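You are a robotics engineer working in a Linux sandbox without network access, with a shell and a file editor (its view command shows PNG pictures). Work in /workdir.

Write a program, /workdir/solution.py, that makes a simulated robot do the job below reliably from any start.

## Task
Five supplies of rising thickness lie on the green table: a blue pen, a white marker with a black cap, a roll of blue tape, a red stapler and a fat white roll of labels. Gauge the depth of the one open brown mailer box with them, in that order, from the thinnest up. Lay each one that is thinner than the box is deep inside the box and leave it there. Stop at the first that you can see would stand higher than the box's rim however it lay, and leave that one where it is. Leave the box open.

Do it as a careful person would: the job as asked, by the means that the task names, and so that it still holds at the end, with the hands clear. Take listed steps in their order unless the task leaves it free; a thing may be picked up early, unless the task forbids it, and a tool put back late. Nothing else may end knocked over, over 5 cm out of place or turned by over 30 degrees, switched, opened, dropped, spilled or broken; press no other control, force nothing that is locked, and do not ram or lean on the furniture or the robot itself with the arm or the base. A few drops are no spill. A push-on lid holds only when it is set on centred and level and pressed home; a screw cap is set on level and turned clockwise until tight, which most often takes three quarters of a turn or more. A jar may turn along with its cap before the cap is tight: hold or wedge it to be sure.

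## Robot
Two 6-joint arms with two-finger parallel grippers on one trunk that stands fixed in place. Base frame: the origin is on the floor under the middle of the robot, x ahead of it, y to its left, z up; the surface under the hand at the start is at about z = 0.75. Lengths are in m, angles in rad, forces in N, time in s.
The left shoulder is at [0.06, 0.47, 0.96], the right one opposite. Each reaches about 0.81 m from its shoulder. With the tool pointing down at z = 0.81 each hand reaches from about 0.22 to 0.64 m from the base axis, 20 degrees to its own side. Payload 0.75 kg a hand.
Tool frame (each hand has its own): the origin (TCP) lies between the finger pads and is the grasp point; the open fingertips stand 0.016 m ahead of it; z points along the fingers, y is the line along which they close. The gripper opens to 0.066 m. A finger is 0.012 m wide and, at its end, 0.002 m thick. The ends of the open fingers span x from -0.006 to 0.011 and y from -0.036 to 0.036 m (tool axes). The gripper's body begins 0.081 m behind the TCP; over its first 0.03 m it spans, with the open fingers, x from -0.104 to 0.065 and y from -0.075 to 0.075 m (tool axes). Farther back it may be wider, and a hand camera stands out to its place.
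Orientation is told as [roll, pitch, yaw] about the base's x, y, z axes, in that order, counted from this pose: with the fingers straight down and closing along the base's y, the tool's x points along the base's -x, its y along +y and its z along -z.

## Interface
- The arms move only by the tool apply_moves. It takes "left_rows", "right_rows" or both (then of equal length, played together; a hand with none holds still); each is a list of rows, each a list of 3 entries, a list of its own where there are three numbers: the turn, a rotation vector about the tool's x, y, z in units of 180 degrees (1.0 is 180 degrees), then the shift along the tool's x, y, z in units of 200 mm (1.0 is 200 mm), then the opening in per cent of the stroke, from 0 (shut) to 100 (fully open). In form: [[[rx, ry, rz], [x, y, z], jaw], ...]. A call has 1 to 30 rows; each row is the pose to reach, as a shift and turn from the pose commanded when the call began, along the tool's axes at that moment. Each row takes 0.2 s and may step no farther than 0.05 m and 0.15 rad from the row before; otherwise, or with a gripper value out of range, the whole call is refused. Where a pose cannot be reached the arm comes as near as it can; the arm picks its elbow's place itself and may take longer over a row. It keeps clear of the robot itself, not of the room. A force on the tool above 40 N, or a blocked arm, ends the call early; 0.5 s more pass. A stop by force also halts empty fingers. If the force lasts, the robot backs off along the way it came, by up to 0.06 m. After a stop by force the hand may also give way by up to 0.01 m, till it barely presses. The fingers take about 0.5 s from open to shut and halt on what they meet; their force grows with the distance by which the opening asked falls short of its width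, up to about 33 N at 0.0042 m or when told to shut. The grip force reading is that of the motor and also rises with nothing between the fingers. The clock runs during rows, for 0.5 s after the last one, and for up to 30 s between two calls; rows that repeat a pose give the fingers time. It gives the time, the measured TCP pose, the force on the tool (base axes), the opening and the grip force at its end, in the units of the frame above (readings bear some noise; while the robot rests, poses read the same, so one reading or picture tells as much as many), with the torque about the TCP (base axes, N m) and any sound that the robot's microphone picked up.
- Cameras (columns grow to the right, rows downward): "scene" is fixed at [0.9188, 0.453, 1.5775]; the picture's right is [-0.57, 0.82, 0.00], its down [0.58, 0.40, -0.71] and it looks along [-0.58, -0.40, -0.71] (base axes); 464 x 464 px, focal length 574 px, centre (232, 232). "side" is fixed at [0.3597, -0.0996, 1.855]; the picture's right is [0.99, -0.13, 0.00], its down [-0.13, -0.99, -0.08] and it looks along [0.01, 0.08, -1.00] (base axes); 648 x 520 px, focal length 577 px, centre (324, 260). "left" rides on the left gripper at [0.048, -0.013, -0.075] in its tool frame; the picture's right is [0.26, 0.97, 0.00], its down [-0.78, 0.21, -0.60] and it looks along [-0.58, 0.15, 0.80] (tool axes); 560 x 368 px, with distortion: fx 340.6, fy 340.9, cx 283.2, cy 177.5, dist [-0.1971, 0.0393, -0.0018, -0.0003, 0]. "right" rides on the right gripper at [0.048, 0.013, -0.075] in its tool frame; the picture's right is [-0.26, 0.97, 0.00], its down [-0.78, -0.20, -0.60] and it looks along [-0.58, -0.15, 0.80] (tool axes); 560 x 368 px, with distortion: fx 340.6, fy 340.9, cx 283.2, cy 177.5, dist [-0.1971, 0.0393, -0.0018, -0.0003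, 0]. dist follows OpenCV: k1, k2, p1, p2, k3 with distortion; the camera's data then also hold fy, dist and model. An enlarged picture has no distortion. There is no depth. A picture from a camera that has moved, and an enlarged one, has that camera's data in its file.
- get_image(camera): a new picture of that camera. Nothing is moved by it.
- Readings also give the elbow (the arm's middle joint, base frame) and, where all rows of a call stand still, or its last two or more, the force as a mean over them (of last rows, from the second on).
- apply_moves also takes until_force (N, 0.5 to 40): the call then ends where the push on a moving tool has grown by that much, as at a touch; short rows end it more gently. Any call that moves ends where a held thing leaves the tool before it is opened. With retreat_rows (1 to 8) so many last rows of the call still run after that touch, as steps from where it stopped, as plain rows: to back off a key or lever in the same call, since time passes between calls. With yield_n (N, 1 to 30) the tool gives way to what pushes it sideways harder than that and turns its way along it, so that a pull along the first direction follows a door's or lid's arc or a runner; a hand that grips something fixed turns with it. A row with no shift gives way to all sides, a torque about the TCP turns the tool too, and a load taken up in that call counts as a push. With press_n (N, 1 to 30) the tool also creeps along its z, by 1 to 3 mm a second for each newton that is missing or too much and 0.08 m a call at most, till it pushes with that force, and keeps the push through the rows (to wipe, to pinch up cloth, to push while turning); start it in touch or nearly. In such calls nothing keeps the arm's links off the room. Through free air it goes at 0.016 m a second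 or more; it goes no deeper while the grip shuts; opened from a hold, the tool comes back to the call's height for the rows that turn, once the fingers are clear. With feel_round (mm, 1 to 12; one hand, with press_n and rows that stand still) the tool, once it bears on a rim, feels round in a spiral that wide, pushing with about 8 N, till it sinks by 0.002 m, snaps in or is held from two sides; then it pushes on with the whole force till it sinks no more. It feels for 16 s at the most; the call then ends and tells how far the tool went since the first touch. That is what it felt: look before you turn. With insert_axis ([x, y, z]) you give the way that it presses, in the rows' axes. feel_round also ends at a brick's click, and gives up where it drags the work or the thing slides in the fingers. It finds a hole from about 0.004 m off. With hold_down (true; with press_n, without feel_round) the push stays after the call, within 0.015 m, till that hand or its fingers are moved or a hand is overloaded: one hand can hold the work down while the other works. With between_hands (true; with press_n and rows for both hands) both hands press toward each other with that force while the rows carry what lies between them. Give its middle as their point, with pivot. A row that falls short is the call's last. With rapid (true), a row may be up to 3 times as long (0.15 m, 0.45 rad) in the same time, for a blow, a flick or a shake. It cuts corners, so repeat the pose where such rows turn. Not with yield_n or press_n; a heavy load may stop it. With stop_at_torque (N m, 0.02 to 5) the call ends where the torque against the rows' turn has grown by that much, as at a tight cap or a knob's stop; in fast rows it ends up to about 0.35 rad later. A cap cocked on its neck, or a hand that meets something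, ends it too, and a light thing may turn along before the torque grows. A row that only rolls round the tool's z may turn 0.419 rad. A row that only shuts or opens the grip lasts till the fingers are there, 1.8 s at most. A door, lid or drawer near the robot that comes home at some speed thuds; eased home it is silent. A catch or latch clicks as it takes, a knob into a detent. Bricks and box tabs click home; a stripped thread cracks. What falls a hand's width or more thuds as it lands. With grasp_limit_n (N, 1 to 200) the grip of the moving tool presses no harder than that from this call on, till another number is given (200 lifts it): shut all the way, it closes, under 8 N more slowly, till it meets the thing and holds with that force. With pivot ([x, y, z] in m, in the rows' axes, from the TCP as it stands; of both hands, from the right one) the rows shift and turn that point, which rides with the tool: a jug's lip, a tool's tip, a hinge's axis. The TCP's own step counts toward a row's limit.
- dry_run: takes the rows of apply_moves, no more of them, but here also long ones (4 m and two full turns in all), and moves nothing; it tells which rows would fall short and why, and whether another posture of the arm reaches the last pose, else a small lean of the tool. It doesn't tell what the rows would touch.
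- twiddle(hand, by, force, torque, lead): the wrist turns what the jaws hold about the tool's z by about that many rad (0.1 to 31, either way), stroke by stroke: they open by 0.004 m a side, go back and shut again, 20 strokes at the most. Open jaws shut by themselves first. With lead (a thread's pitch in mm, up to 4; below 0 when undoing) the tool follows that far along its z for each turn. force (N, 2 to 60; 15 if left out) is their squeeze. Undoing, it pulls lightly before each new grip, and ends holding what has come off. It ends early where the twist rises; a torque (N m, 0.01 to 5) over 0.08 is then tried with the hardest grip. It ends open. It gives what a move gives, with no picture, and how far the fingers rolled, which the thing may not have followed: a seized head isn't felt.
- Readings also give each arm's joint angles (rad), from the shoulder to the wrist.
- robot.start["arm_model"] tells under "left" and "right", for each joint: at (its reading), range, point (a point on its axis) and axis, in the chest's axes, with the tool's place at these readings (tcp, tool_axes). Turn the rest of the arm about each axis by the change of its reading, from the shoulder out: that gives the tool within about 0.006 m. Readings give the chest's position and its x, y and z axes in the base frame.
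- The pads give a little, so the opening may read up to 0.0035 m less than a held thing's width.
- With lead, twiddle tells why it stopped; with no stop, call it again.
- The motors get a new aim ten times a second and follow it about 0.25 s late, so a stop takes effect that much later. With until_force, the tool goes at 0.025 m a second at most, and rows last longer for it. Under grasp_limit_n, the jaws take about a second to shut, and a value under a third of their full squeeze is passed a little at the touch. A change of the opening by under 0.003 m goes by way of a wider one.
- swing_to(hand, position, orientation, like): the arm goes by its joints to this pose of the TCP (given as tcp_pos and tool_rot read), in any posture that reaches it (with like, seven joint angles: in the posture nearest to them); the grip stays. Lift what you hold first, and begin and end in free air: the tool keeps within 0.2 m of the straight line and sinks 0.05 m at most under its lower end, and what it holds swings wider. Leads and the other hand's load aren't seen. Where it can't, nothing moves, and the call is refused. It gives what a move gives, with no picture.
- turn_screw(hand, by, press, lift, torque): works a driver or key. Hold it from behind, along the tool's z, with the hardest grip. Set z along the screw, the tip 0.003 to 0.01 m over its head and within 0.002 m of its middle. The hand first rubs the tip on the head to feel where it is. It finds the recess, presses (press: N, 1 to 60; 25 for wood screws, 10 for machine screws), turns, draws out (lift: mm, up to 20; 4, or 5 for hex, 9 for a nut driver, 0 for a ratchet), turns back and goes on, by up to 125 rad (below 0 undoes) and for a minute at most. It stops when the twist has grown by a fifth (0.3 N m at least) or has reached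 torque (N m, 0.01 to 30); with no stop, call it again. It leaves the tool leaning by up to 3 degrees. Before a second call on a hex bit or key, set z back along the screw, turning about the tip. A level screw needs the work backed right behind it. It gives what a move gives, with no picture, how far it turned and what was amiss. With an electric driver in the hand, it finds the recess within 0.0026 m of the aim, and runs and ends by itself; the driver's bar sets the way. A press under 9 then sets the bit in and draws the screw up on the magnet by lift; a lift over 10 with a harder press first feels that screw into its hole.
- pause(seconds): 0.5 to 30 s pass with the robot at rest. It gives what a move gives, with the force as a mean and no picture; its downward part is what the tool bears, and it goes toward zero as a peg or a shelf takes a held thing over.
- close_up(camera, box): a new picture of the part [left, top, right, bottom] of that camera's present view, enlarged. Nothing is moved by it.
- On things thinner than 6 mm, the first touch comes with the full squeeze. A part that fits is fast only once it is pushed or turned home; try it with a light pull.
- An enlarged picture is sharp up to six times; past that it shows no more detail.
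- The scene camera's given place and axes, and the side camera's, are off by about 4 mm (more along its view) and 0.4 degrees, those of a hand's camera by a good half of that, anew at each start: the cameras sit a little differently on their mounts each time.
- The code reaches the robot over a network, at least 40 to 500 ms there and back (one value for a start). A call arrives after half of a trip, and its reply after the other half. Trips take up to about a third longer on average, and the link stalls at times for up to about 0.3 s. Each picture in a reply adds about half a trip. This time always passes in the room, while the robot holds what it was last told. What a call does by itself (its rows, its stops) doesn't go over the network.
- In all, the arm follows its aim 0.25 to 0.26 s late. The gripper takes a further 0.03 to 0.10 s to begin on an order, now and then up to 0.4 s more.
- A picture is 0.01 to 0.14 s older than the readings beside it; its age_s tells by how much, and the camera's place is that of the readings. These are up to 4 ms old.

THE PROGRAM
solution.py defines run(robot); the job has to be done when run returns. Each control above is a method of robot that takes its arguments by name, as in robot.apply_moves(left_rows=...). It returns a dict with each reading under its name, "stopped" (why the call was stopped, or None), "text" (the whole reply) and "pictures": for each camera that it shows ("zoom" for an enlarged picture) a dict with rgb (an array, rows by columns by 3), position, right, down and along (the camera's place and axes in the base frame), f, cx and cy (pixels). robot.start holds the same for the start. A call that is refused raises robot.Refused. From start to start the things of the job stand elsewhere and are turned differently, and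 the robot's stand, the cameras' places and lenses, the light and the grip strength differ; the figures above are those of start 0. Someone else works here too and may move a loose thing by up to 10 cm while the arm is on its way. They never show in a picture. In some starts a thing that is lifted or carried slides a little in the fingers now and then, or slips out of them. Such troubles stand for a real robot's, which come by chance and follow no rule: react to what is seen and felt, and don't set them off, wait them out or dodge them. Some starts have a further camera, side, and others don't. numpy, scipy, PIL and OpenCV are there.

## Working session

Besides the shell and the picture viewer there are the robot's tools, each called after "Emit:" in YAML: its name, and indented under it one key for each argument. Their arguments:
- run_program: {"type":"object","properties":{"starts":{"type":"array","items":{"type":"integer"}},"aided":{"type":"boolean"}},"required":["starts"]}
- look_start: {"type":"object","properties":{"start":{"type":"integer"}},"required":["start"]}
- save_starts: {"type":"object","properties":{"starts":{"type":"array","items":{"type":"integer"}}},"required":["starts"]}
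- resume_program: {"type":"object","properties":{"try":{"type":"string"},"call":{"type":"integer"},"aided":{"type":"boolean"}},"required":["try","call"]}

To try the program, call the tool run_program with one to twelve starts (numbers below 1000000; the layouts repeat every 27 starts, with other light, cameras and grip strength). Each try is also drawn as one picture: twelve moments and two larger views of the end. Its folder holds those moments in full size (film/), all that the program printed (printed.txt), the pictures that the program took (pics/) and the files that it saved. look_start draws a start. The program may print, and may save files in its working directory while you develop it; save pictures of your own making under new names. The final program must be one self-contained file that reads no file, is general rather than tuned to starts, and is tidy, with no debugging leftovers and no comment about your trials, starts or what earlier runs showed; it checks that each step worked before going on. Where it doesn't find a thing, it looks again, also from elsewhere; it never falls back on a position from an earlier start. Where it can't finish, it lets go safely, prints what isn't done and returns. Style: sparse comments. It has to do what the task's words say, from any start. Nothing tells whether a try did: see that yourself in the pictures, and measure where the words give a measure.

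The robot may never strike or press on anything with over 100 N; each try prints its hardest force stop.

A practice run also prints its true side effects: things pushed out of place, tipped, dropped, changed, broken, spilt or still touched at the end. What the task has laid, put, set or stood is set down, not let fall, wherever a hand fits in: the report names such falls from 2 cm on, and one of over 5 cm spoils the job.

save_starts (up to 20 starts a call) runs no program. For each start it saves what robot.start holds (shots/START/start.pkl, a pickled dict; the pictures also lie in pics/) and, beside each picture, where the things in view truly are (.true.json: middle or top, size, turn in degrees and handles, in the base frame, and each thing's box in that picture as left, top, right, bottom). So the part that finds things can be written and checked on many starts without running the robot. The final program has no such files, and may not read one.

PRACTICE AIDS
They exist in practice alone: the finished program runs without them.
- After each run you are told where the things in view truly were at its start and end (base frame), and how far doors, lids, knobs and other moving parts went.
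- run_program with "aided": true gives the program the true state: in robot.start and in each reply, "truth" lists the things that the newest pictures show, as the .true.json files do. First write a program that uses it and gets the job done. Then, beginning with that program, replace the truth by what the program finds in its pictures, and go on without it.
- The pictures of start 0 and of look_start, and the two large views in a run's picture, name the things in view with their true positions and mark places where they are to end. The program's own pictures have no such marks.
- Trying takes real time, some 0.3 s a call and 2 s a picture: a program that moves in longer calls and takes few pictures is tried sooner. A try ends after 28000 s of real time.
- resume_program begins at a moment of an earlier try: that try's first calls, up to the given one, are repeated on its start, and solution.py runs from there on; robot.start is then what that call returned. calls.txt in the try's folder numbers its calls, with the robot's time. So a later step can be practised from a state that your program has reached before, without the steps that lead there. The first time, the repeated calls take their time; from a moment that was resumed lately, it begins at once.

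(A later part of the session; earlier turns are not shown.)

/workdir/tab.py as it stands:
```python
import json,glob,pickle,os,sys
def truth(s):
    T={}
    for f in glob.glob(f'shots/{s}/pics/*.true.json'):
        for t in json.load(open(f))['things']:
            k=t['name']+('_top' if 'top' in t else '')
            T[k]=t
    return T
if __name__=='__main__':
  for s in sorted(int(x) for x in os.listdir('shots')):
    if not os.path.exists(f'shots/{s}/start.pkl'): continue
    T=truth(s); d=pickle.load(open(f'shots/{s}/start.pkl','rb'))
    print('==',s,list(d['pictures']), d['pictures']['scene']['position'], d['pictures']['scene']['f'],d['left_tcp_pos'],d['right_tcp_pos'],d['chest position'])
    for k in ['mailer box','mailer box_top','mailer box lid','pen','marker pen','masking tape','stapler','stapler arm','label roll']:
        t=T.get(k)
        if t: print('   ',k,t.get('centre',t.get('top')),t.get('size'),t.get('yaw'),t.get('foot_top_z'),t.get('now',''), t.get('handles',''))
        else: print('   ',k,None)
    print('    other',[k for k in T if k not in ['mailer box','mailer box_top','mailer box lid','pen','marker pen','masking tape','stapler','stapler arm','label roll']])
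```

Emit:
run_program:
  starts: [0]
  aided: true

```text
start 0: the program ran to its end; ended at 11 s after 12 calls; force stops 0; side effects: none; picture: runs/003_start0/film.png
truly, at the start (base frame, m): pen middle [0.272, 0.148, 0.755], turned -168.0 degrees; mailer box top [0.64, -0.015, 0.753], turned 6.0 degrees; marker pen middle [0.267, -0.092, 0.759], turned -151.0 degrees; masking tape middle [0.37, 0.331, 0.762], turned 164.0 degrees; stapler middle [0.278, -0.338, 0.766], turned -23.0 degrees; dust flap middle [0.455, 0.141, 0.981], turned to 0.0 degrees (shut 0.0, open 60.0); stapler arm middle [0.279, -0.339, 0.791], turned to -0.0 degrees (shut 0.0, open 9.0); mailer box lid middle [0.617, 0.191, 0.97], turned to 112.2 degrees (shut 0.0, open 112.0); front flap middle [0.61, 0.259, 1.148], turned to 90.0 degrees (shut 0.0, open 90.0); label roll middle [0.243, -0.45, 0.803], turned -90.0 degrees; mailer box middle [0.64, -0.014, 0.792], turned 6.0 degrees; bagged grey top middle [0.579, -0.441, 0.783], turned -91.0 degrees; bagged light blue top middle [0.579, -0.472, 0.798], turned -88.0 degrees; bagged black top middle [0.607, -0.434, 0.764], turned -92.0 degrees
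truly, at the end (base frame, m): pen middle [0.272, 0.148, 0.755], turned -168.0 degrees; mailer box top [0.641, -0.009, 0.753], turned 3.0 degrees; marker pen middle [0.267, -0.092, 0.759], turned -151.0 degrees; masking tape middle [0.37, 0.331, 0.762], turned 164.0 degrees; stapler middle [0.278, -0.338, 0.766], turned -23.0 degrees; stapler arm middle [0.279, -0.339, 0.791], turned to -0.0 degrees (shut 0.0, open 9.0); dust flap middle [0.463, 0.277, 0.878], turned to -4.4 degrees (shut 0.0, open 60.0); label roll middle [0.243, -0.45, 0.803], turned -90.0 degrees; bagged grey top middle [0.579, -0.441, 0.783], turned -91.0 degrees; bagged light blue top middle [0.579, -0.472, 0.798], turned -88.0 degrees; bagged black top middle [0.607, -0.434, 0.764], turned -92.0 degrees; mailer box lid middle [0.627, 0.29, 0.845], turned to 175.0 degrees (shut 0.0, open 112.0); front flap middle [0.618, 0.479, 0.867], turned to 88.1 degrees (shut 0.0, open 90.0); bagged rainbow top middle [0.635, -0.512, 0.815], turned -93.0 degrees; bagged navy top middle [0.617, 0.427, 0.782], turned -88.0 degrees
truly, parts that move: dust flap turns from 0 (shut) to 60 (open) degrees: 0 at the start, -4.4 to 0 on the way, -4.4 at the end; stapler arm turns from 0 (shut) to 9 (open) degrees: -0 at the start, -0 to -0 on the way, -0 at the end; mailer box lid turns from 0 (shut) to 112 (open) degrees: 112.2 at the start, 112.2 to 175 on the way, 175 at the end; front flap turns from 0 (shut) to 90 (open) degrees: 90 at the start, 87.8 to 92 on the way, 88.1 at the end
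: [0.997, 0.192, 0.0, 1.344, 0.003, 1.641, 0.995]
left_elbow: [0.1233, 0.3723, 1.2438]
right_tcp_pos: [0.3497, -0.3484, 0.9418]
right_tool_rot: [-0.011, 0.026, -0.001]
right_contact_force: [13.2, 6.0, 1.2]
right_torque: [-0.06, 0.27, -0.06]
right_gripper_width: 0.0658
right_gripper_force: 0.1
right_joint angles: [0.398, -0.049, 0.0, 2.035, 0.002, 1.183, 0.398]
right_elbow: [0.101, -0.4526, 1.2644]
chest position: [0.0001, 0.0, 0.9601]
chest axes: [[1.0, 0.0, 0.0], [0.0, 1.0, 0.0], [0.0, 0.0, 1.0]]
--- swing real 3.3 None None
t: 8.3
left_tcp_pos: [0.3004, 0.3482, 0.942]
left_tool_rot: [0.323, 0.219, 0.501]
left_contact_force: [13.7, -7.7, -0.2]
left_torque: [0.13, 0.19, 0.0]
left_gripper_width: 0.0659
left_gripper_force: 0.1
left_joint angles: [0.475, 0.051, 0.0, 1.969, -0.007, 1.511, 0.941]
left_elbow: [0.1261, 0.4353, 1.2583]
right_tcp_pos: [0.3488, -0.349, 0.9411]
right_tool_rot: [-0.011, 0.026, -0.001]
right_contact_force: [13.1, 6.3, -0.1]
right_torque: [-0.13, 0.3, -0.05]
right_gripper_width: 0.0658
right_gripper_force: 0.0
right_joint angles: [0.396, -0.051, 0.0, 2.039, 0.002, 1.182, 0.396]
right_elbow: [0.1018, -0.4526, 1.2631]
chest position: [0.0001, 0.0, 0.9601]
chest axes: [[1.0, 0.0, 0.0], [0.0, 1.0, 0.0], [0.0, 0.0, 1.0]]
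--- side real 1.9 ['side'] None
taken
--- scene real 1.5 ['scene'] None
taken
--- left real 1.9 ['left'] None
taken
--- zoom real 0.9 ['zoom'] None
2.32 times; it has an f, cx and cy of its own
{'position': array([0.9188, 0.453 , 1.5775]), 'right': array([-0.5675,  0.8234,  0.    ]), 'down': array([ 0.5829,  0.4017, -0.7063]), 'along': array([-0.5816, -0.4008, -0.7079]), 'f': 1331.5, 'cx': 306.2, 'cy': 538.2, 'age_s': 0.093, 'rgb': (464, 464, 3)}
--- zoom real 1.3 ['zoom'] None
0.78 times; it has an f, cx and cy of its own
{'position': array([0.2886, 0.3029, 1.0174]), 'right': array([-0.6025,  0.7136,  0.3574]), 'down': array([0.781 , 0.4349, 0.4483]), 'along': array([ 0.1646,  0.5492, -0.8193]), 'f': 265.9, 'cx': 283.5, 'cy': 175.4, 'age_s': 0.045, 'rgb': (369, 560, 3)}
--- zoom real 1.2 ['zoom'] None
1.00 times; it has an f, cx and cy of its own
{'position': array([ 0.3597, -0.0996,  1.855 ]), 'right': array([ 0.9919, -0.1269,  0.    ]), 'down': array([-0.1265, -0.9889, -0.078 ]), 'along': array([ 0.0099,  0.0774, -0.9969]), 'f': 577.1, 'cx': 324.0, 'cy': 260.0, 'age_s': 0.056, 'rgb': (520, 648, 3)}
dict_keys(['stopped', 'text', '1.00 times; it has an f, cx and cy of its own', 'truth', 'pictures'])
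sin 0.12100338935852051
```

```bash
cd /workdir; ls -R runs | head -60; cat runs/003_start0/calls.txt; head -120 runs/003_start0/printed.txt | cut -c1-1500
```

```text
runs:
003_start0

runs/003_start0:
calls.txt
film
film.png
pics
printed.txt
solution.py
x.txt

runs/003_start0/film:
00_0s.png
01_0s.png
02_7s.png
03_7s.png
04_7s.png
05_7s.png
06_9s.png
07_9s.png
08_9s.png
09_9s.png
10_11s.png
11_11s.png

runs/003_start0/pics:
000_left.json
000_left.png
000_right.json
000_right.png
000_scene.json
000_scene.png
000_side.json
000_side.png
008_side.json
008_side.png
009_scene.json
009_scene.png
010_left.json
010_left.png
011_zoom.json
011_zoom.png
012_zoom.json
012_zoom.png
013_zoom.json
013_zoom.png
1 1.1 s apply_moves
2 2.9 s apply_moves
3 4.7 s pause
4 5.0 s dry_run
5 6.6 s swing_to
6 8.3 s swing_to
7 8.7 s get_image
8 9.1 s get_image
9 9.5 s get_image
10 10.0 s close_up
11 10.4 s close_up
12 10.9 s close_up
/workdir/runs/003_start0 ['.link', 'solution.py', 'printed.txt', 'pics'] 2
['Refused', 'start']
dict_keys(['stopped', 'text', 't', 'left_tcp_pos', 'left_tool_rot', 'left_contact_force', 'left_torque', 'left_gripper_width', 'left_gripper_force', 'left_joint angles', 'left_elbow', 'right_tcp_pos', 'right_tool_rot', 'right_contact_force', 'right_torque', 'right_gripper_width', 'right_gripper_force', 'right_joint angles', 'right_elbow', 'chest position', 'chest axes', 'truth', 'pictures', 'arm_model'])
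--- still real 0.9 None None
t: 1.1
left_tcp_pos: [0.3298, 0.1276, 1.014]
left_tool_rot: [0.009, 0.01, 0.0]
left_contact_force: [1.9, -3.4, 1.7]
left_mean force: [-2.34, 2.87, -1.73]
left_torque: [0.32, 0.09, 0.0]
left_gripper_width: 0.0659
left_gripper_force: 0.1
left_joint angles: [0.902, 0.276, 0.0, 1.356, 0.003, 1.522, 0.901]
left_elbow: [0.1472, 0.3594, 1.2324]
right_tcp_pos: [0.3822, -0.1698, 0.9846]
right_tool_rot: [-0.01, 0.007, 0.004]
right_contact_force: [6.6, 4.7, 3.7]
right_mean force: [5.75, 5.05, 3.41]
right_torque: [-0.16, 0.32, 0.02]
right_gripper_width: 0.0658
right_gripper_force: 0.1
right_joint angles: [0.75, 0.304, 0.0, 1.415, -0.002, 1.436, 0.747]
right_elbow: [0.1666, -0.3704, 1.2303]
left joints allow a turn about the tool's z of: [3.84, -2.094]
chest position: [0.0001, 0.0, 0.9601]
chest axes: [[1.0, 0.0, 0.0], [0.0, 1.0, 0.0], [0.0, 0.0, 1.0]]
--- back up real 2.0 None None
t: 2.9
left_tcp_pos: [0.2821, 0.1272, 1.0517]
left_tool_rot: [0.032, 0.022, 0.0]
left_contact_force: [1.4, 0.1, -9.4]
left_torque: [-0.24, -0.2, -0.04]
left_gripper_width: 0.0659
left_gripper_force: 0.1
left_joint angles: [0.995, 0.195, 0.0, 1.347, 0.002, 1.639, 0.995]
left_elbow: [0.1205, 0.37, 1.2429]
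right_tcp_pos: [0.3358, -0.1677, 1.0275]
right_tool_rot: [-0.019, 0.014, 0.003]
right_contact_force: [10.2, 9.9, 0.7]
right_torque: [0.28, -0.24, 0.03]
right_gripper_width: 0.0658
right_gripper_force: 0.1
right_joint angles: [0.833, 0.187, 0.0, 1.438, -0.003, 1.539, 0.829]
right_elbow: [0.14, -0.3854, 1.2414]
left joints allow a turn about the tool's z of: [4.014, -1.92]
right joints allow a turn about the tool's z of: [2.094, -3.84]
chest position: [0.0001, 0.0, 0.9601]
chest axes: [[1.0, 0.0, 0.0], [0.0, 1.0, 0.0], [0.0, 0.0, 1.0]]
--- pause real 1.4 None None
t: 4.7
left_tcp_pos: [0.2819, 0.1269, 1.0529]
left_tool_rot: [0.03, 0.023, 0.0]
left_contact_force: [2.2, -1.6, -7.2]
left_mean force: [1.53, -0.7, -8.64]
left_torque: [-0.28, -0.21, 0.02]
left_gripper_width: 0.0659
left_gripper_force: 0.1
left_joint angles: [0.995, 0.194, 0.0, 1.346, 0.003, 1.641, 0.995]
left_elbow: [0.1205, 0.37, 1.2429]
right_tcp_pos: [0.335, -0.1685, 1.0278]
right_tool_rot: [-0.023, 0.017, 0.004]
right_contact_force: [8.6, 8.9, 0.7]
right_mean force: [8.87, 9.26, 0.35]
right_torque: [0.19, -0.27, 0.03]
right_gripper_width: 0.0658
right_gripper_force: 0.1
right_joint angles: [0.833, 0.187, 0.0, 1.44, -0.002, 1.545, 0.829]
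right_elbow: [0.1388, -0.3841, 1.2443]
chest position: [0.0001, 0.0, 0.9601]
chest axes: [[1.0, 0.0, 0.0], [0.0, 1.0, 0.0], [0.0, 0.0, 1.0]]
{'stopped': None, 'text': 'left hand would fall short: row 1 (row 1: the arm is stretched; short by 0.228 m and 0.0 rad; no clear posture reaches the last pose from here)', 'left hand would fall short': 'row 1 (row 1: the arm is stretched; short by 0.228 m and 0.0 rad; no clear posture reaches the last pose from here)', 'truth': [{'name': 'pen', 'centre': [0.272, 0.148, 0.755], 'size': [0.142, 0.012, 0.01], 'yaw': -168.0, 'tilt': 0, 'foot_top_z': [0.75, 0.76]}, {'name': 'mailer box', 'top': [0.64, -0.015, 0.753], 'size': [0.324, 0.281], 'yaw': 6.0}, {'name': 'marker pen', 'centre': [0.267, -0.092, 0.759], 'size': [0.135, 0.02, 0.018], 'yaw': -151.0, 'tilt': 0, 'foot_top_z': [0.75, 0.768]}, {'name': 'masking tape', 'centre': [0.37, 0.331, 0.762], 'size': [0.112, 0.112, 0.025], 'yaw': 164.0, 'tilt': 0, 'foot_top_z': [0.75, 0.775]}, {'name': 'stapler', 'centre': [0.278, -0.338, 0.766], 'size': [0.15, 0.038, 0.032], 'yaw': -23.0, 'tilt': 0, 'foot_top_z': [0.75, 0.782]}, {'name': 'dust flap', 'centre': [0.455, 0.141, 0.981], 'handles': [[0.458, 0.114, 0.996]], 'moves': 'turns', 'axis': [0.04, -0.37, -0.93], 'pivot': [0.451, 0.173, 0.972], 'now': 0.0, 'shut_open': [0.0, 60.0]}, {'name': 'stapler arm', 'centre': [0.279, -0.339, 0.791], 'handles': [[0.241, -0.323, 0.806]], 'moves': 'turns', 'axis': [-0.38, -0.92, 0.0], 'pivot': [0.332, -0.361, 0.774], 'now': -0.0, 'shut_open': [0.0, 9.0]}, {'name': 'mailer box lid', 'centre': [0.617, 0.191, 0.97], 'handles': [[0.611, 0.247, 1.109]], 
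--- swing real 2.8 None None
t: 6.6
left_tcp_pos: [0.2817, 0.1267, 1.0539]
left_tool_rot: [0.028, 0.021, 0.0]
left_contact_force: [1.8, -1.9, -6.4]
left_torque: [-0.2, -0.19, -0.04]
left_gripper_width: 0.0659
left_gripper_force: 0.1
left_joint angles: [0.997, 0.192, 0.0, 1.344, 0.003, 1.641, 0.995]
left_elbow: [0.1233, 0.3723, 1.2438]
right_tcp_pos: [0.3497, -0.3484, 0.9418]
right_tool_rot: [-0.011, 0.026, -0.001]
right_contact_force: [13.2, 6.0, 1.2]
right_torque: [-0.06, 0.27, -0.06]
right_gripper_width: 0.0658
right_gripper_force: 0.1
right_joint angles: [0.398, -0.049, 0.0, 2.035, 0.002, 1.183, 0.398]
right_elbow: [0.101, -0.4526, 1.2644]
chest position: [0.0001, 0.0, 0.9601]
chest axes: [[1.0, 0.0, 0.0], [0.0, 1.0, 0.0], [0.0, 0.0, 1.0]]
--- swing real 3.3 None None
t: 8.3
left_tcp_pos: [0.3004, 0.3482, 0.942]
left_tool_rot: [0.323, 0.219, 0.501]
left_contact_force: [13.7, -7.7, -0.2]
left_torque: [0.13, 0.19, 0.0]
left_gripper_width: 0.0659
left_gripper_force: 0.1
left_joint angles: [0.475, 0.051, 0.0, 1.969, -0.007, 1.511, 0.941]
left_elbow: [0.1261, 0.4353, 1.2583]
right_tcp_pos: [0.3488, -0.349, 0.9411]
right_tool_rot: [-0.011, 0.026, -0.001]
right_contact_force: [13.1, 6.3, -0.1]
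right_torque: [-0.13, 0.3, -0.05]
right_gripper_width: 0.0658
right_gripper_force: 0.0
right_joint angles: [0.396, -0.051, 0.0, 2.039, 0.002, 1.182, 0.396]
right_elbow: [0.1018, -0.4526, 1.2631]
chest position: [0.0001, 0.0, 0.9601]
chest axes: [[1.0, 0.0, 0.0], [0.0, 1.0, 0.0], [0.0, 0.0, 1.0]]
--- side real 1.9 ['side'] None
taken
--- scene real 1.5 ['scene'] None
taken
--- left real 1.9 ['left'] None
taken
--- zoom real 0.9 ['zoom'] None
2.32 times; it has an f, cx and cy of its own
{'position': array([0.9188, 0.453 , 1.5775]), 'right': array([-0.5675,  0.8234,  0.    ]), 'down': array([ 0.5829,  0.4017, -0.7063]), 'along': array([-0.5816, -0.4008, -0.7079]), 'f': 1331.5, 'cx': 306.2, 'cy': 538.2, 'age_s': 0.093, 'rgb': (464, 464, 3)}
```

View /workdir/runs/003_start0/film.png

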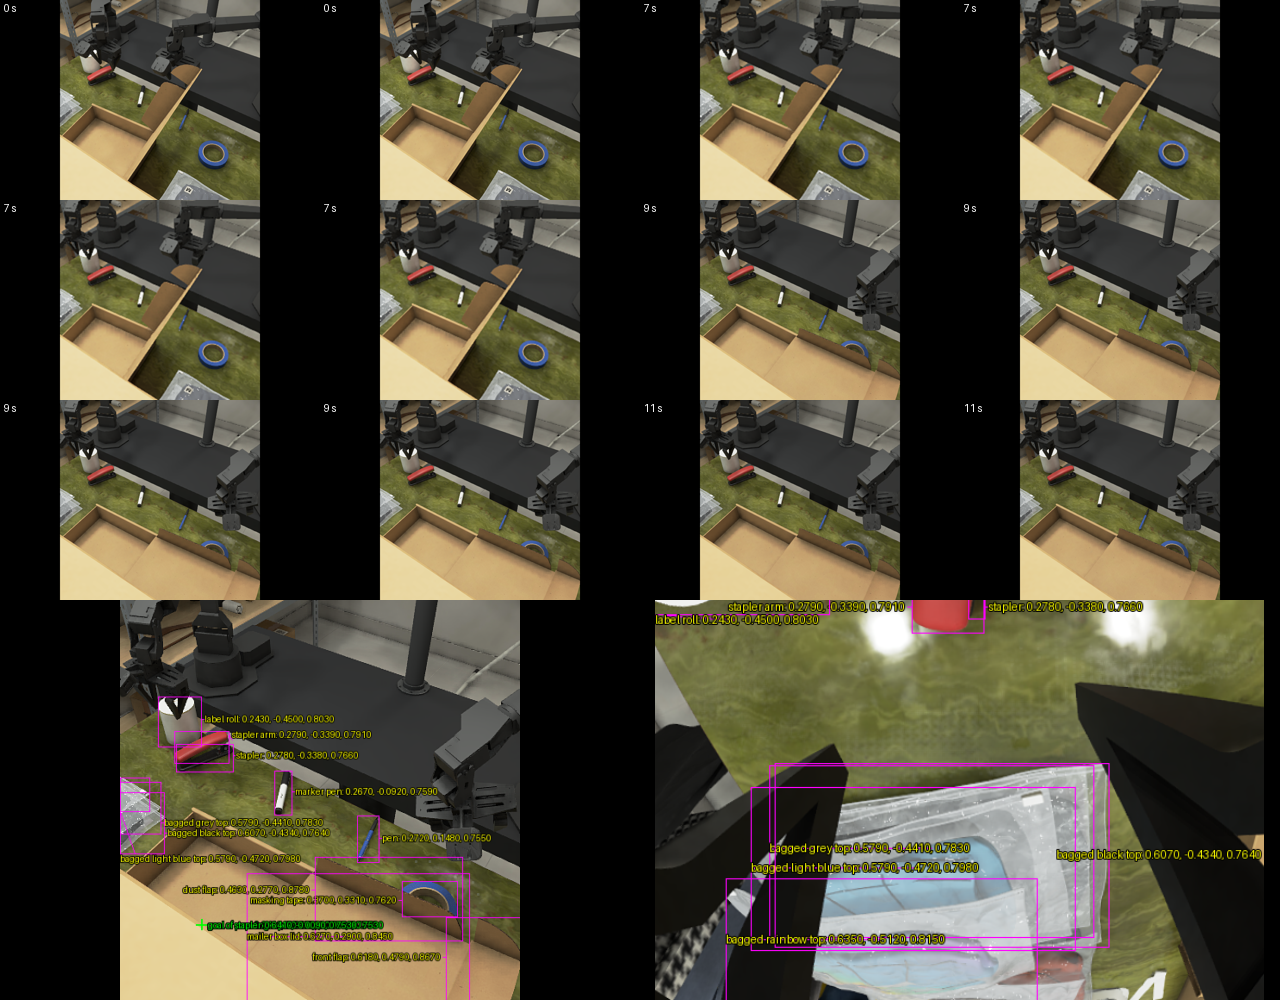

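```bash
cd /workdir; cat > dev.py <<'E'
import json,glob,pickle,os,sys,cv2,numpy as np
from tab import truth
def start(s): return pickle.load(open(f'shots/{s}/start.pkl','rb'))
def starts(): return [s for s in sorted(int(x) for x in os.listdir('shots')) if os.path.exists(f'shots/{s}/start.pkl')]
def loadpic(f):
    d=json.load(open(f.replace('.png','.json')))
    d={k:(np.array(v) if isinstance(v,list) else v) for k,v in d.items()}
    d['rgb']=cv2.imread(f)[:,:,::-1].copy(); return d
def proj(p,P):
    P=np.asarray(P,float)-p['position']
    x,y,z=P@p['right'],P@p['down'],P@p['along']
    x=x/z;y=y/z
    if 'dist' in p:
        k1,k2,p1,p2,k3=p['dist']; r=x*x+y*y; g=1+k1*r+k2*r*r+k3*r**3
        x,y=x*g+2*p1*x*y+p2*(r+2*x*x), y*g+p1*(r+2*y*y)+2*p2*x*y
    return np.stack([p['cx']+p['f']*x,p['cy']+p.get('fy',p['f'])*y],-1)
def canvas(p,k=2): return cv2.resize(p['rgb'][:,:,::-1],None,fx=k,fy=k,interpolation=cv2.INTER_CUBIC)
def poly(im,p,P,k=2,c=(0,0,255),closed=True):
    cv2.polylines(im,[np.round((proj(p,P)*k-0.5)*16).astype(np.int32)],closed,c,1,cv2.LINE_AA,4)
def Rz(a): c,s=np.cos(a),np.sin(a); return np.array([[c,-s,0],[s,c,0],[0,0,1]])
def grid(ims,n):
    h=max(i.shape[0] for i in ims); w=max(i.shape[1] for i in ims)
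    M=np.zeros((h*((len(ims)+n-1)//n),w*n,3),np.uint8)
    for i,im in enumerate(ims): M[i//n*h:i//n*h+im.shape[0],i%n*w:i%n*w+im.shape[1]]=im
    return M
E
cat > ov.py <<'E'
from dev import *
def boxpolys(lid=112.2):
    a=np.radians(lid); u=np.array([0,-np.cos(a),np.sin(a)]); n=np.array([0,-np.sin(a),-np.cos(a)])*np.array([1,1,1]); H=np.array([0,.151,.832]); X=np.array([1.,0,0])
    L=lambda x,s,t:H+x*X+s*u+t*n
    P=[]
    P.append([[-.162,-.1405,.753],[.162,-.1405,.753],[.162,.1405,.753],[-.162,.1405,.753]])
    P.append([[-.18,-.151,.834],[.18,-.151,.834],[.18,.151,.834],[-.18,.151,.834]])
    P.append([[-.18,-.151,.75],[.18,-.151,.75],[.18,.151,.75],[-.18,.151,.75]])
    P.append([L(-.168,0,0),L(.168,0,0),L(.168,.302,0),L(-.168,.302,0)])
    P.append([L(-.178,.302,0),L(.178,.302,0),L(.178,.38,0),L(-.178,.38,0)])
    for s in(-1,1):
        P.append([L(s*.168,0,0),L(s*.168,.302,0),L(s*.168,.302,.075),L(s*.168,0,.075)])
        P.append([L(s*.178,.302,0),L(s*.178,.38,0),L(s*.178,.38,.08),L(s*.178,.302,.08)])
    return [np.array(p,float) for p in P]
if __name__=='__main__':
  ims=[]
  for s,c in [(3,'scene'),(6,'scene'),(20,'scene'),(25,'side')]:
    d=start(s);T=truth(s);p=d['pictures'][c];b=T['mailer box_top']
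    im=canvas(p)
    for P in boxpolys(): poly(im,p,P@Rz(np.radians(b['yaw'])).T+[*b['top'][:2],0])
    ims.append(im[:928,-1100:])
  cv2.imwrite('v/a.png',grid(ims,2))
E
python3 ov.py
```

```text
(no output)
```

View /workdir/v/a.png

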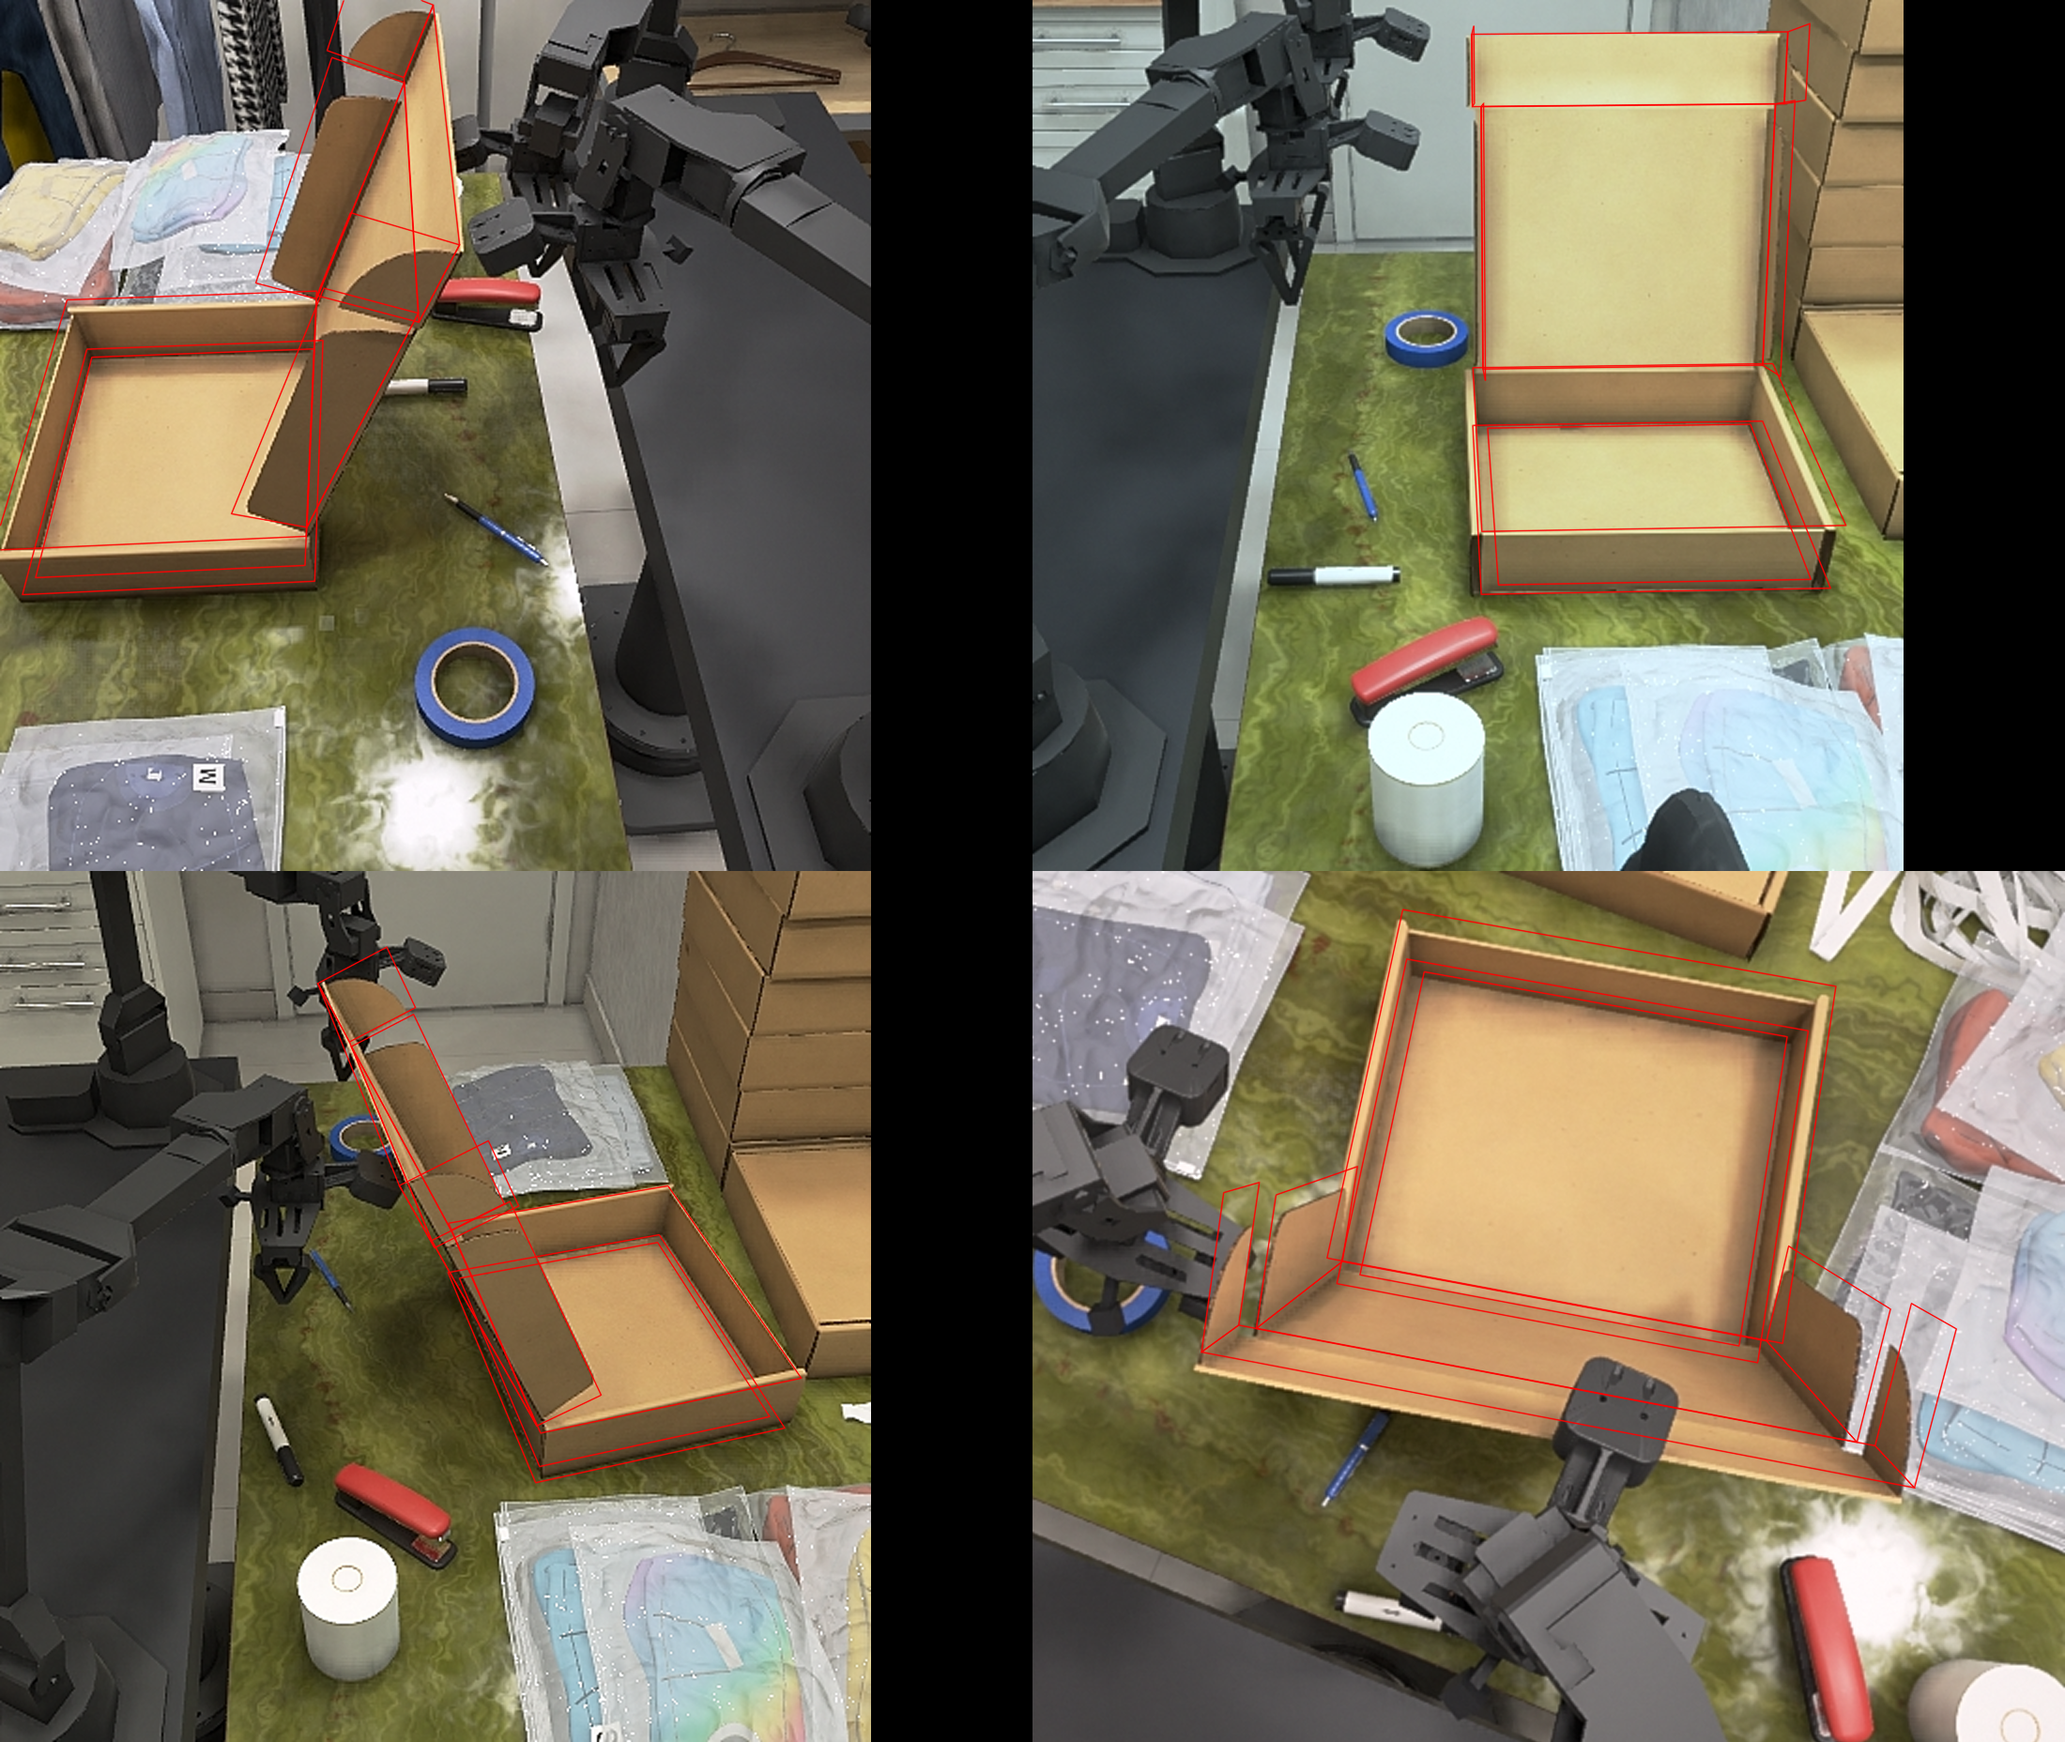

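```bash
cd /workdir; cat > solution.py <<'E'
import numpy as np, time, os, pickle
from scipy.spatial.transform import Rotation as Ro
R0=np.diag([-1.,1,-1])
def rpy(R): return Ro.from_matrix(R@R0).as_euler('xyz').tolist()
def pr(p,P):
    P=np.asarray(P)-p['position']; return np.array([p['cx']+p['f']*(P@p['right'])/(P@p['along']),p['cy']+p['f']*(P@p['down'])/(P@p['along'])])
def run(robot):
    log=[]
    def zoom(cam,P,half,r):
        p=robot.start['pictures'][cam]; c=pr(p,P); h=half*p['f']/np.linalg.norm(P-p['position']); H,W=p['rgb'].shape[:2]
        b=[max(0,c[0]-h),max(0,c[1]-h),min(W,c[0]+h),min(H,c[1]+h)]
        if b[2]-b[0]<20 or b[3]-b[1]<20: return
        z=robot.close_up(camera=cam,box=[int(v) for v in b])
        log.append((cam,{k:v for k,v in r.items() if k not in('truth','pictures')},z['pictures']['zoom']))
    def go(hand,pos,R):
        try: robot.swing_to(hand=hand,position=pos,orientation=rpy(R))
        except robot.Refused as e: print('refused',e); return
        return robot.pause(seconds=1)
    go('right',[0.3,-0.45,1.1],R0)
    F=Ro.from_euler('y',-1.5).as_matrix()@R0
    for R,pos in [(R0,[0.35,0.15,1.0]),(Ro.from_euler('z',-1.2).as_matrix()@R0,[0.35,0.15,1.0]),(Ro.from_euler('z',0.8).as_matrix()@R0,[0.35,0.15,1.0]),(Ro.from_euler('z',-0.8).as_matrix()@F,[0.55,-0.02,1.1]),(Ro.from_euler('z',-0.8).as_matrix()@F@Ro.from_euler('z',1.57).as_matrix(),[0.55,-0.02,1.1]),(Ro.from_euler('z',-0.8).as_matrix()@F@Ro.from_euler('z',-1.57).as_matrix(),[0.55,-0.02,1.1])]:
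        r=go('left',pos,R)
        if r is None: continue
        print(r['text'][:300])
        c=np.array(pos)-0.11*R[:,2]
        zoom('side',c,0.17,r); zoom('scene',c,0.17,r)
        zoom('side',np.array(r['left_elbow']),0.3,r)
    r=go('left',[0.3,0.45,1.1],R0)
    for t in robot.start['truth']:
        if t['name'] in('pen','marker pen','masking tape','stapler','label roll'):
            zoom('side',np.array(t['centre']),0.1,r); zoom('scene',np.array(t['centre']),0.1,r)
    pickle.dump(log,open('log.pkl','wb'))
E
```

```text
(no output)
```

Emit:
run_program:
  starts: [13]
  aided: true

```text
start 13: the program ran to its end; ended at 37 s after 44 calls; force stops 0; side effects: none; picture: runs/004_start13/film.png
truly, at the start (base frame, m): pen middle [0.34, 0.0, 0.755], turned -96.0 degrees; mailer box top [0.55, -0.018, 0.753], turned -84.0 degrees; marker pen middle [0.244, -0.05, 0.759], turned -117.0 degrees; masking tape middle [0.366, 0.359, 0.762], turned -55.0 degrees; stapler middle [0.257, -0.278, 0.766], turned 161.0 degrees; stapler arm middle [0.256, -0.278, 0.791], turned to -0.0 degrees (shut 0.0, open 9.0); dust flap middle [0.709, 0.165, 0.981], turned to 0.0 degrees (shut 0.0, open 60.0); mailer box middle [0.551, -0.018, 0.792], turned -84.0 degrees; label roll middle [0.271, -0.45, 0.803], turned -90.0 degrees; bagged navy top middle [0.617, 0.427, 0.782], turned -88.0 degrees; dust flap middle [0.741, -0.168, 0.981], turned to 0.0 degrees (shut 0.0, open 60.0); mailer box lid middle [0.756, 0.002, 0.97], turned to 112.2 degrees (shut 0.0, open 112.0)
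truly, at the end (base frame, m): pen middle [0.34, 0.0, 0.755], turned -96.0 degrees; mailer box top [0.55, -0.018, 0.753], turned -84.0 degrees; marker pen middle [0.244, -0.05, 0.759], turned -117.0 degrees; masking tape middle [0.366, 0.359, 0.762], turned -55.0 degrees; stapler middle [0.257, -0.278, 0.766], turned 161.0 degrees; label roll middle [0.271, -0.45, 0.803], turned -90.0 degrees; stapler arm middle [0.256, -0.278, 0.791], turned to -0.0 degrees (shut 0.0, open 9.0); bagged light blue top middle [0.579, -0.472, 0.798], turned -88.0 degrees; bagged grey top middle [0.579, -0.441, 0.783], turned -91.0 degrees; bagged rainbow top middle [0.635, -0.512, 0.815], turned -93.0 degrees; bagged navy top middle [0.617, 0.427, 0.782], turned -88.0 degrees
truly, parts that move: stapler arm turns from 0 (shut) to 9 (open) degrees: -0 at the start, -0 to -0 on the way, -0 at the end; dust flap turns from 0 (shut) to 60 (open) degrees: 0 at the start, 0 to 0 on the way, 0 at the end; dust flap turns from 0 (shut) to 60 (open) degrees: 0 at the start, 0 to 0 on the way, 0 at the end; mailer box lid turns from 0 (shut) to 112 (open) degrees: 112.2 at the start, 112.2 to 112.2 on the way, 112.2 at the end; dust flap turns from 0 (shut) to 60 (open) degrees: 0 at the start, 0 to 0 on the way, 0 at the end; front flap turns from 0 (shut) to 90 (open) degrees: 90 at the start, 90 to 90 on the way, 90 at the end; front flap turns from 0 (shut) to 90 (open) degrees: 0 at the start, 0 to 0 on the way, 0 at the end
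t: 6.0
left_tcp_pos: [0.3479, 0.154, 0.994]
left_tool_rot: [0.012, 0.014, -0.002]
left_contact_force: [-10.5, 11.9, -3.4]
left_mean force: [-10.73, 12.43, -3.87]
left_torque: [0.36, 0.26, -0.04]
left_gripper_width: 0.0662
left_gripper_force: 0.0
left_joint angles: [0.831, 0.258, 0.0, 1.45, 0.002, 1.
t: 10.1
left_tcp_pos: [0.3484, 0.1519, 0.994]
left_tool_rot: [-0.005, 0.016, -1.194]
left_contact_force: [-8.0, 9.4, -3.7]
left_mean force: [-8.54, 9.87, -3.77]
left_torque: [-0.1, -0.02, -0.01]
left_gripper_width: 0.0662
left_gripper_force: 0.2
left_joint angles: [0.834, 0.264, 0.0, 1.443, 0.0, 1.4
t: 14.7
left_tcp_pos: [0.3487, 0.1516, 0.9939]
left_tool_rot: [0.016, -0.002, 0.792]
left_contact_force: [-3.5, 3.7, -1.2]
left_mean force: [-4.25, 4.39, -0.23]
left_torque: [0.07, -0.01, -0.04]
left_gripper_width: 0.0662
left_gripper_force: 0.1
left_joint angles: [0.834, 0.264, 0.0, 1.442, 0.0, 1.4
t: 19.7
left_tcp_pos: [0.5492, -0.0201, 1.0864]
left_tool_rot: [-0.04, -1.473, -0.763]
left_contact_force: [-11.0, 11.9, 0.0]
left_mean force: [-12.18, 13.68, 0.0]
left_torque: [0.38, 0.3, 0.05]
left_gripper_width: 0.0662
left_gripper_force: 0.2
left_joint angles: [0.78, 0.538, 0.0, 1.307, -0.126, -
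t: 24.0
left_tcp_pos: [0.5503, -0.0196, 1.0871]
left_tool_rot: [1.475, -0.004, -2.367]
left_contact_force: [-8.9, 10.7, -0.5]
left_mean force: [-9.09, 10.93, -0.73]
left_torque: [0.08, -0.06, -0.02]
left_gripper_width: 0.0662
left_gripper_force: 0.0
left_joint angles: [0.78, 0.539, 0.0, 1.304, -0.09
t: 29.4
left_tcp_pos: [0.5506, -0.0201, 1.0876]
left_tool_rot: [-1.476, -0.002, 0.773]
left_contact_force: [-10.0, 10.5, -1.8]
left_mean force: [-10.7, 10.23, -1.82]
left_torque: [-0.35, -0.19, -0.01]
left_gripper_width: 0.0662
left_gripper_force: 0.1
left_joint angles: [0.78, 0.541, 0.0, 1.3, -0.10
```

```bash
cd /workdir; cat > ov2.py <<'E'
from dev import *
from scipy.spatial.transform import Rotation as Ro
R0=np.diag([-1.,1,-1])
L=pickle.load(open('runs/004_start13/log.pkl','rb'))
print(len(L))
def draw(i,k=1.5):
    cam,r,p=L[i]
    im=canvas(p,k); R=Ro.from_euler('xyz',r['left_tool_rot']).as_matrix()@R0; t=np.array(r['left_tcp_pos'])
    W=lambda P:np.array(P)@R.T+t
    for z in np.arange(-.24,.021,.02):
        c=(0,255,255) if abs(z/0.1-round(z/.1))<1e-6 else (0,0,255)
        poly(im,p,W([[-.003,0,z],[.003,0,z]]),k,c); poly(im,p,W([[0,-.003,z],[0,.003,z]]),k,c)
    poly(im,p,W([[-.104,-.075,-.081],[.065,-.075,-.081],[.065,.075,-.081],[-.104,.075,-.081]]),k,(0,255,0))
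    poly(im,p,W([[-.006,-.036,.016],[.011,-.036,.016],[.011,.036,.016],[-.006,.036,.016]]),k,(255,0,255))
    cv2.putText(im,str(i),(5,25),0,0.9,(0,255,255),2)
    return im
cv2.imwrite('v/a.png',grid([draw(i,1.2) for i in [0,3,6,9,12,15]],3))
cv2.imwrite('v/b.png',grid([draw(i,1.4) for i in [1,4,7,10,13,16]],3))
cv2.imwrite('v/c.png',grid([canvas(L[i][2],.8) for i in range(18,len(L))],4))
E
python3 ov2.py
```

```text
28
```

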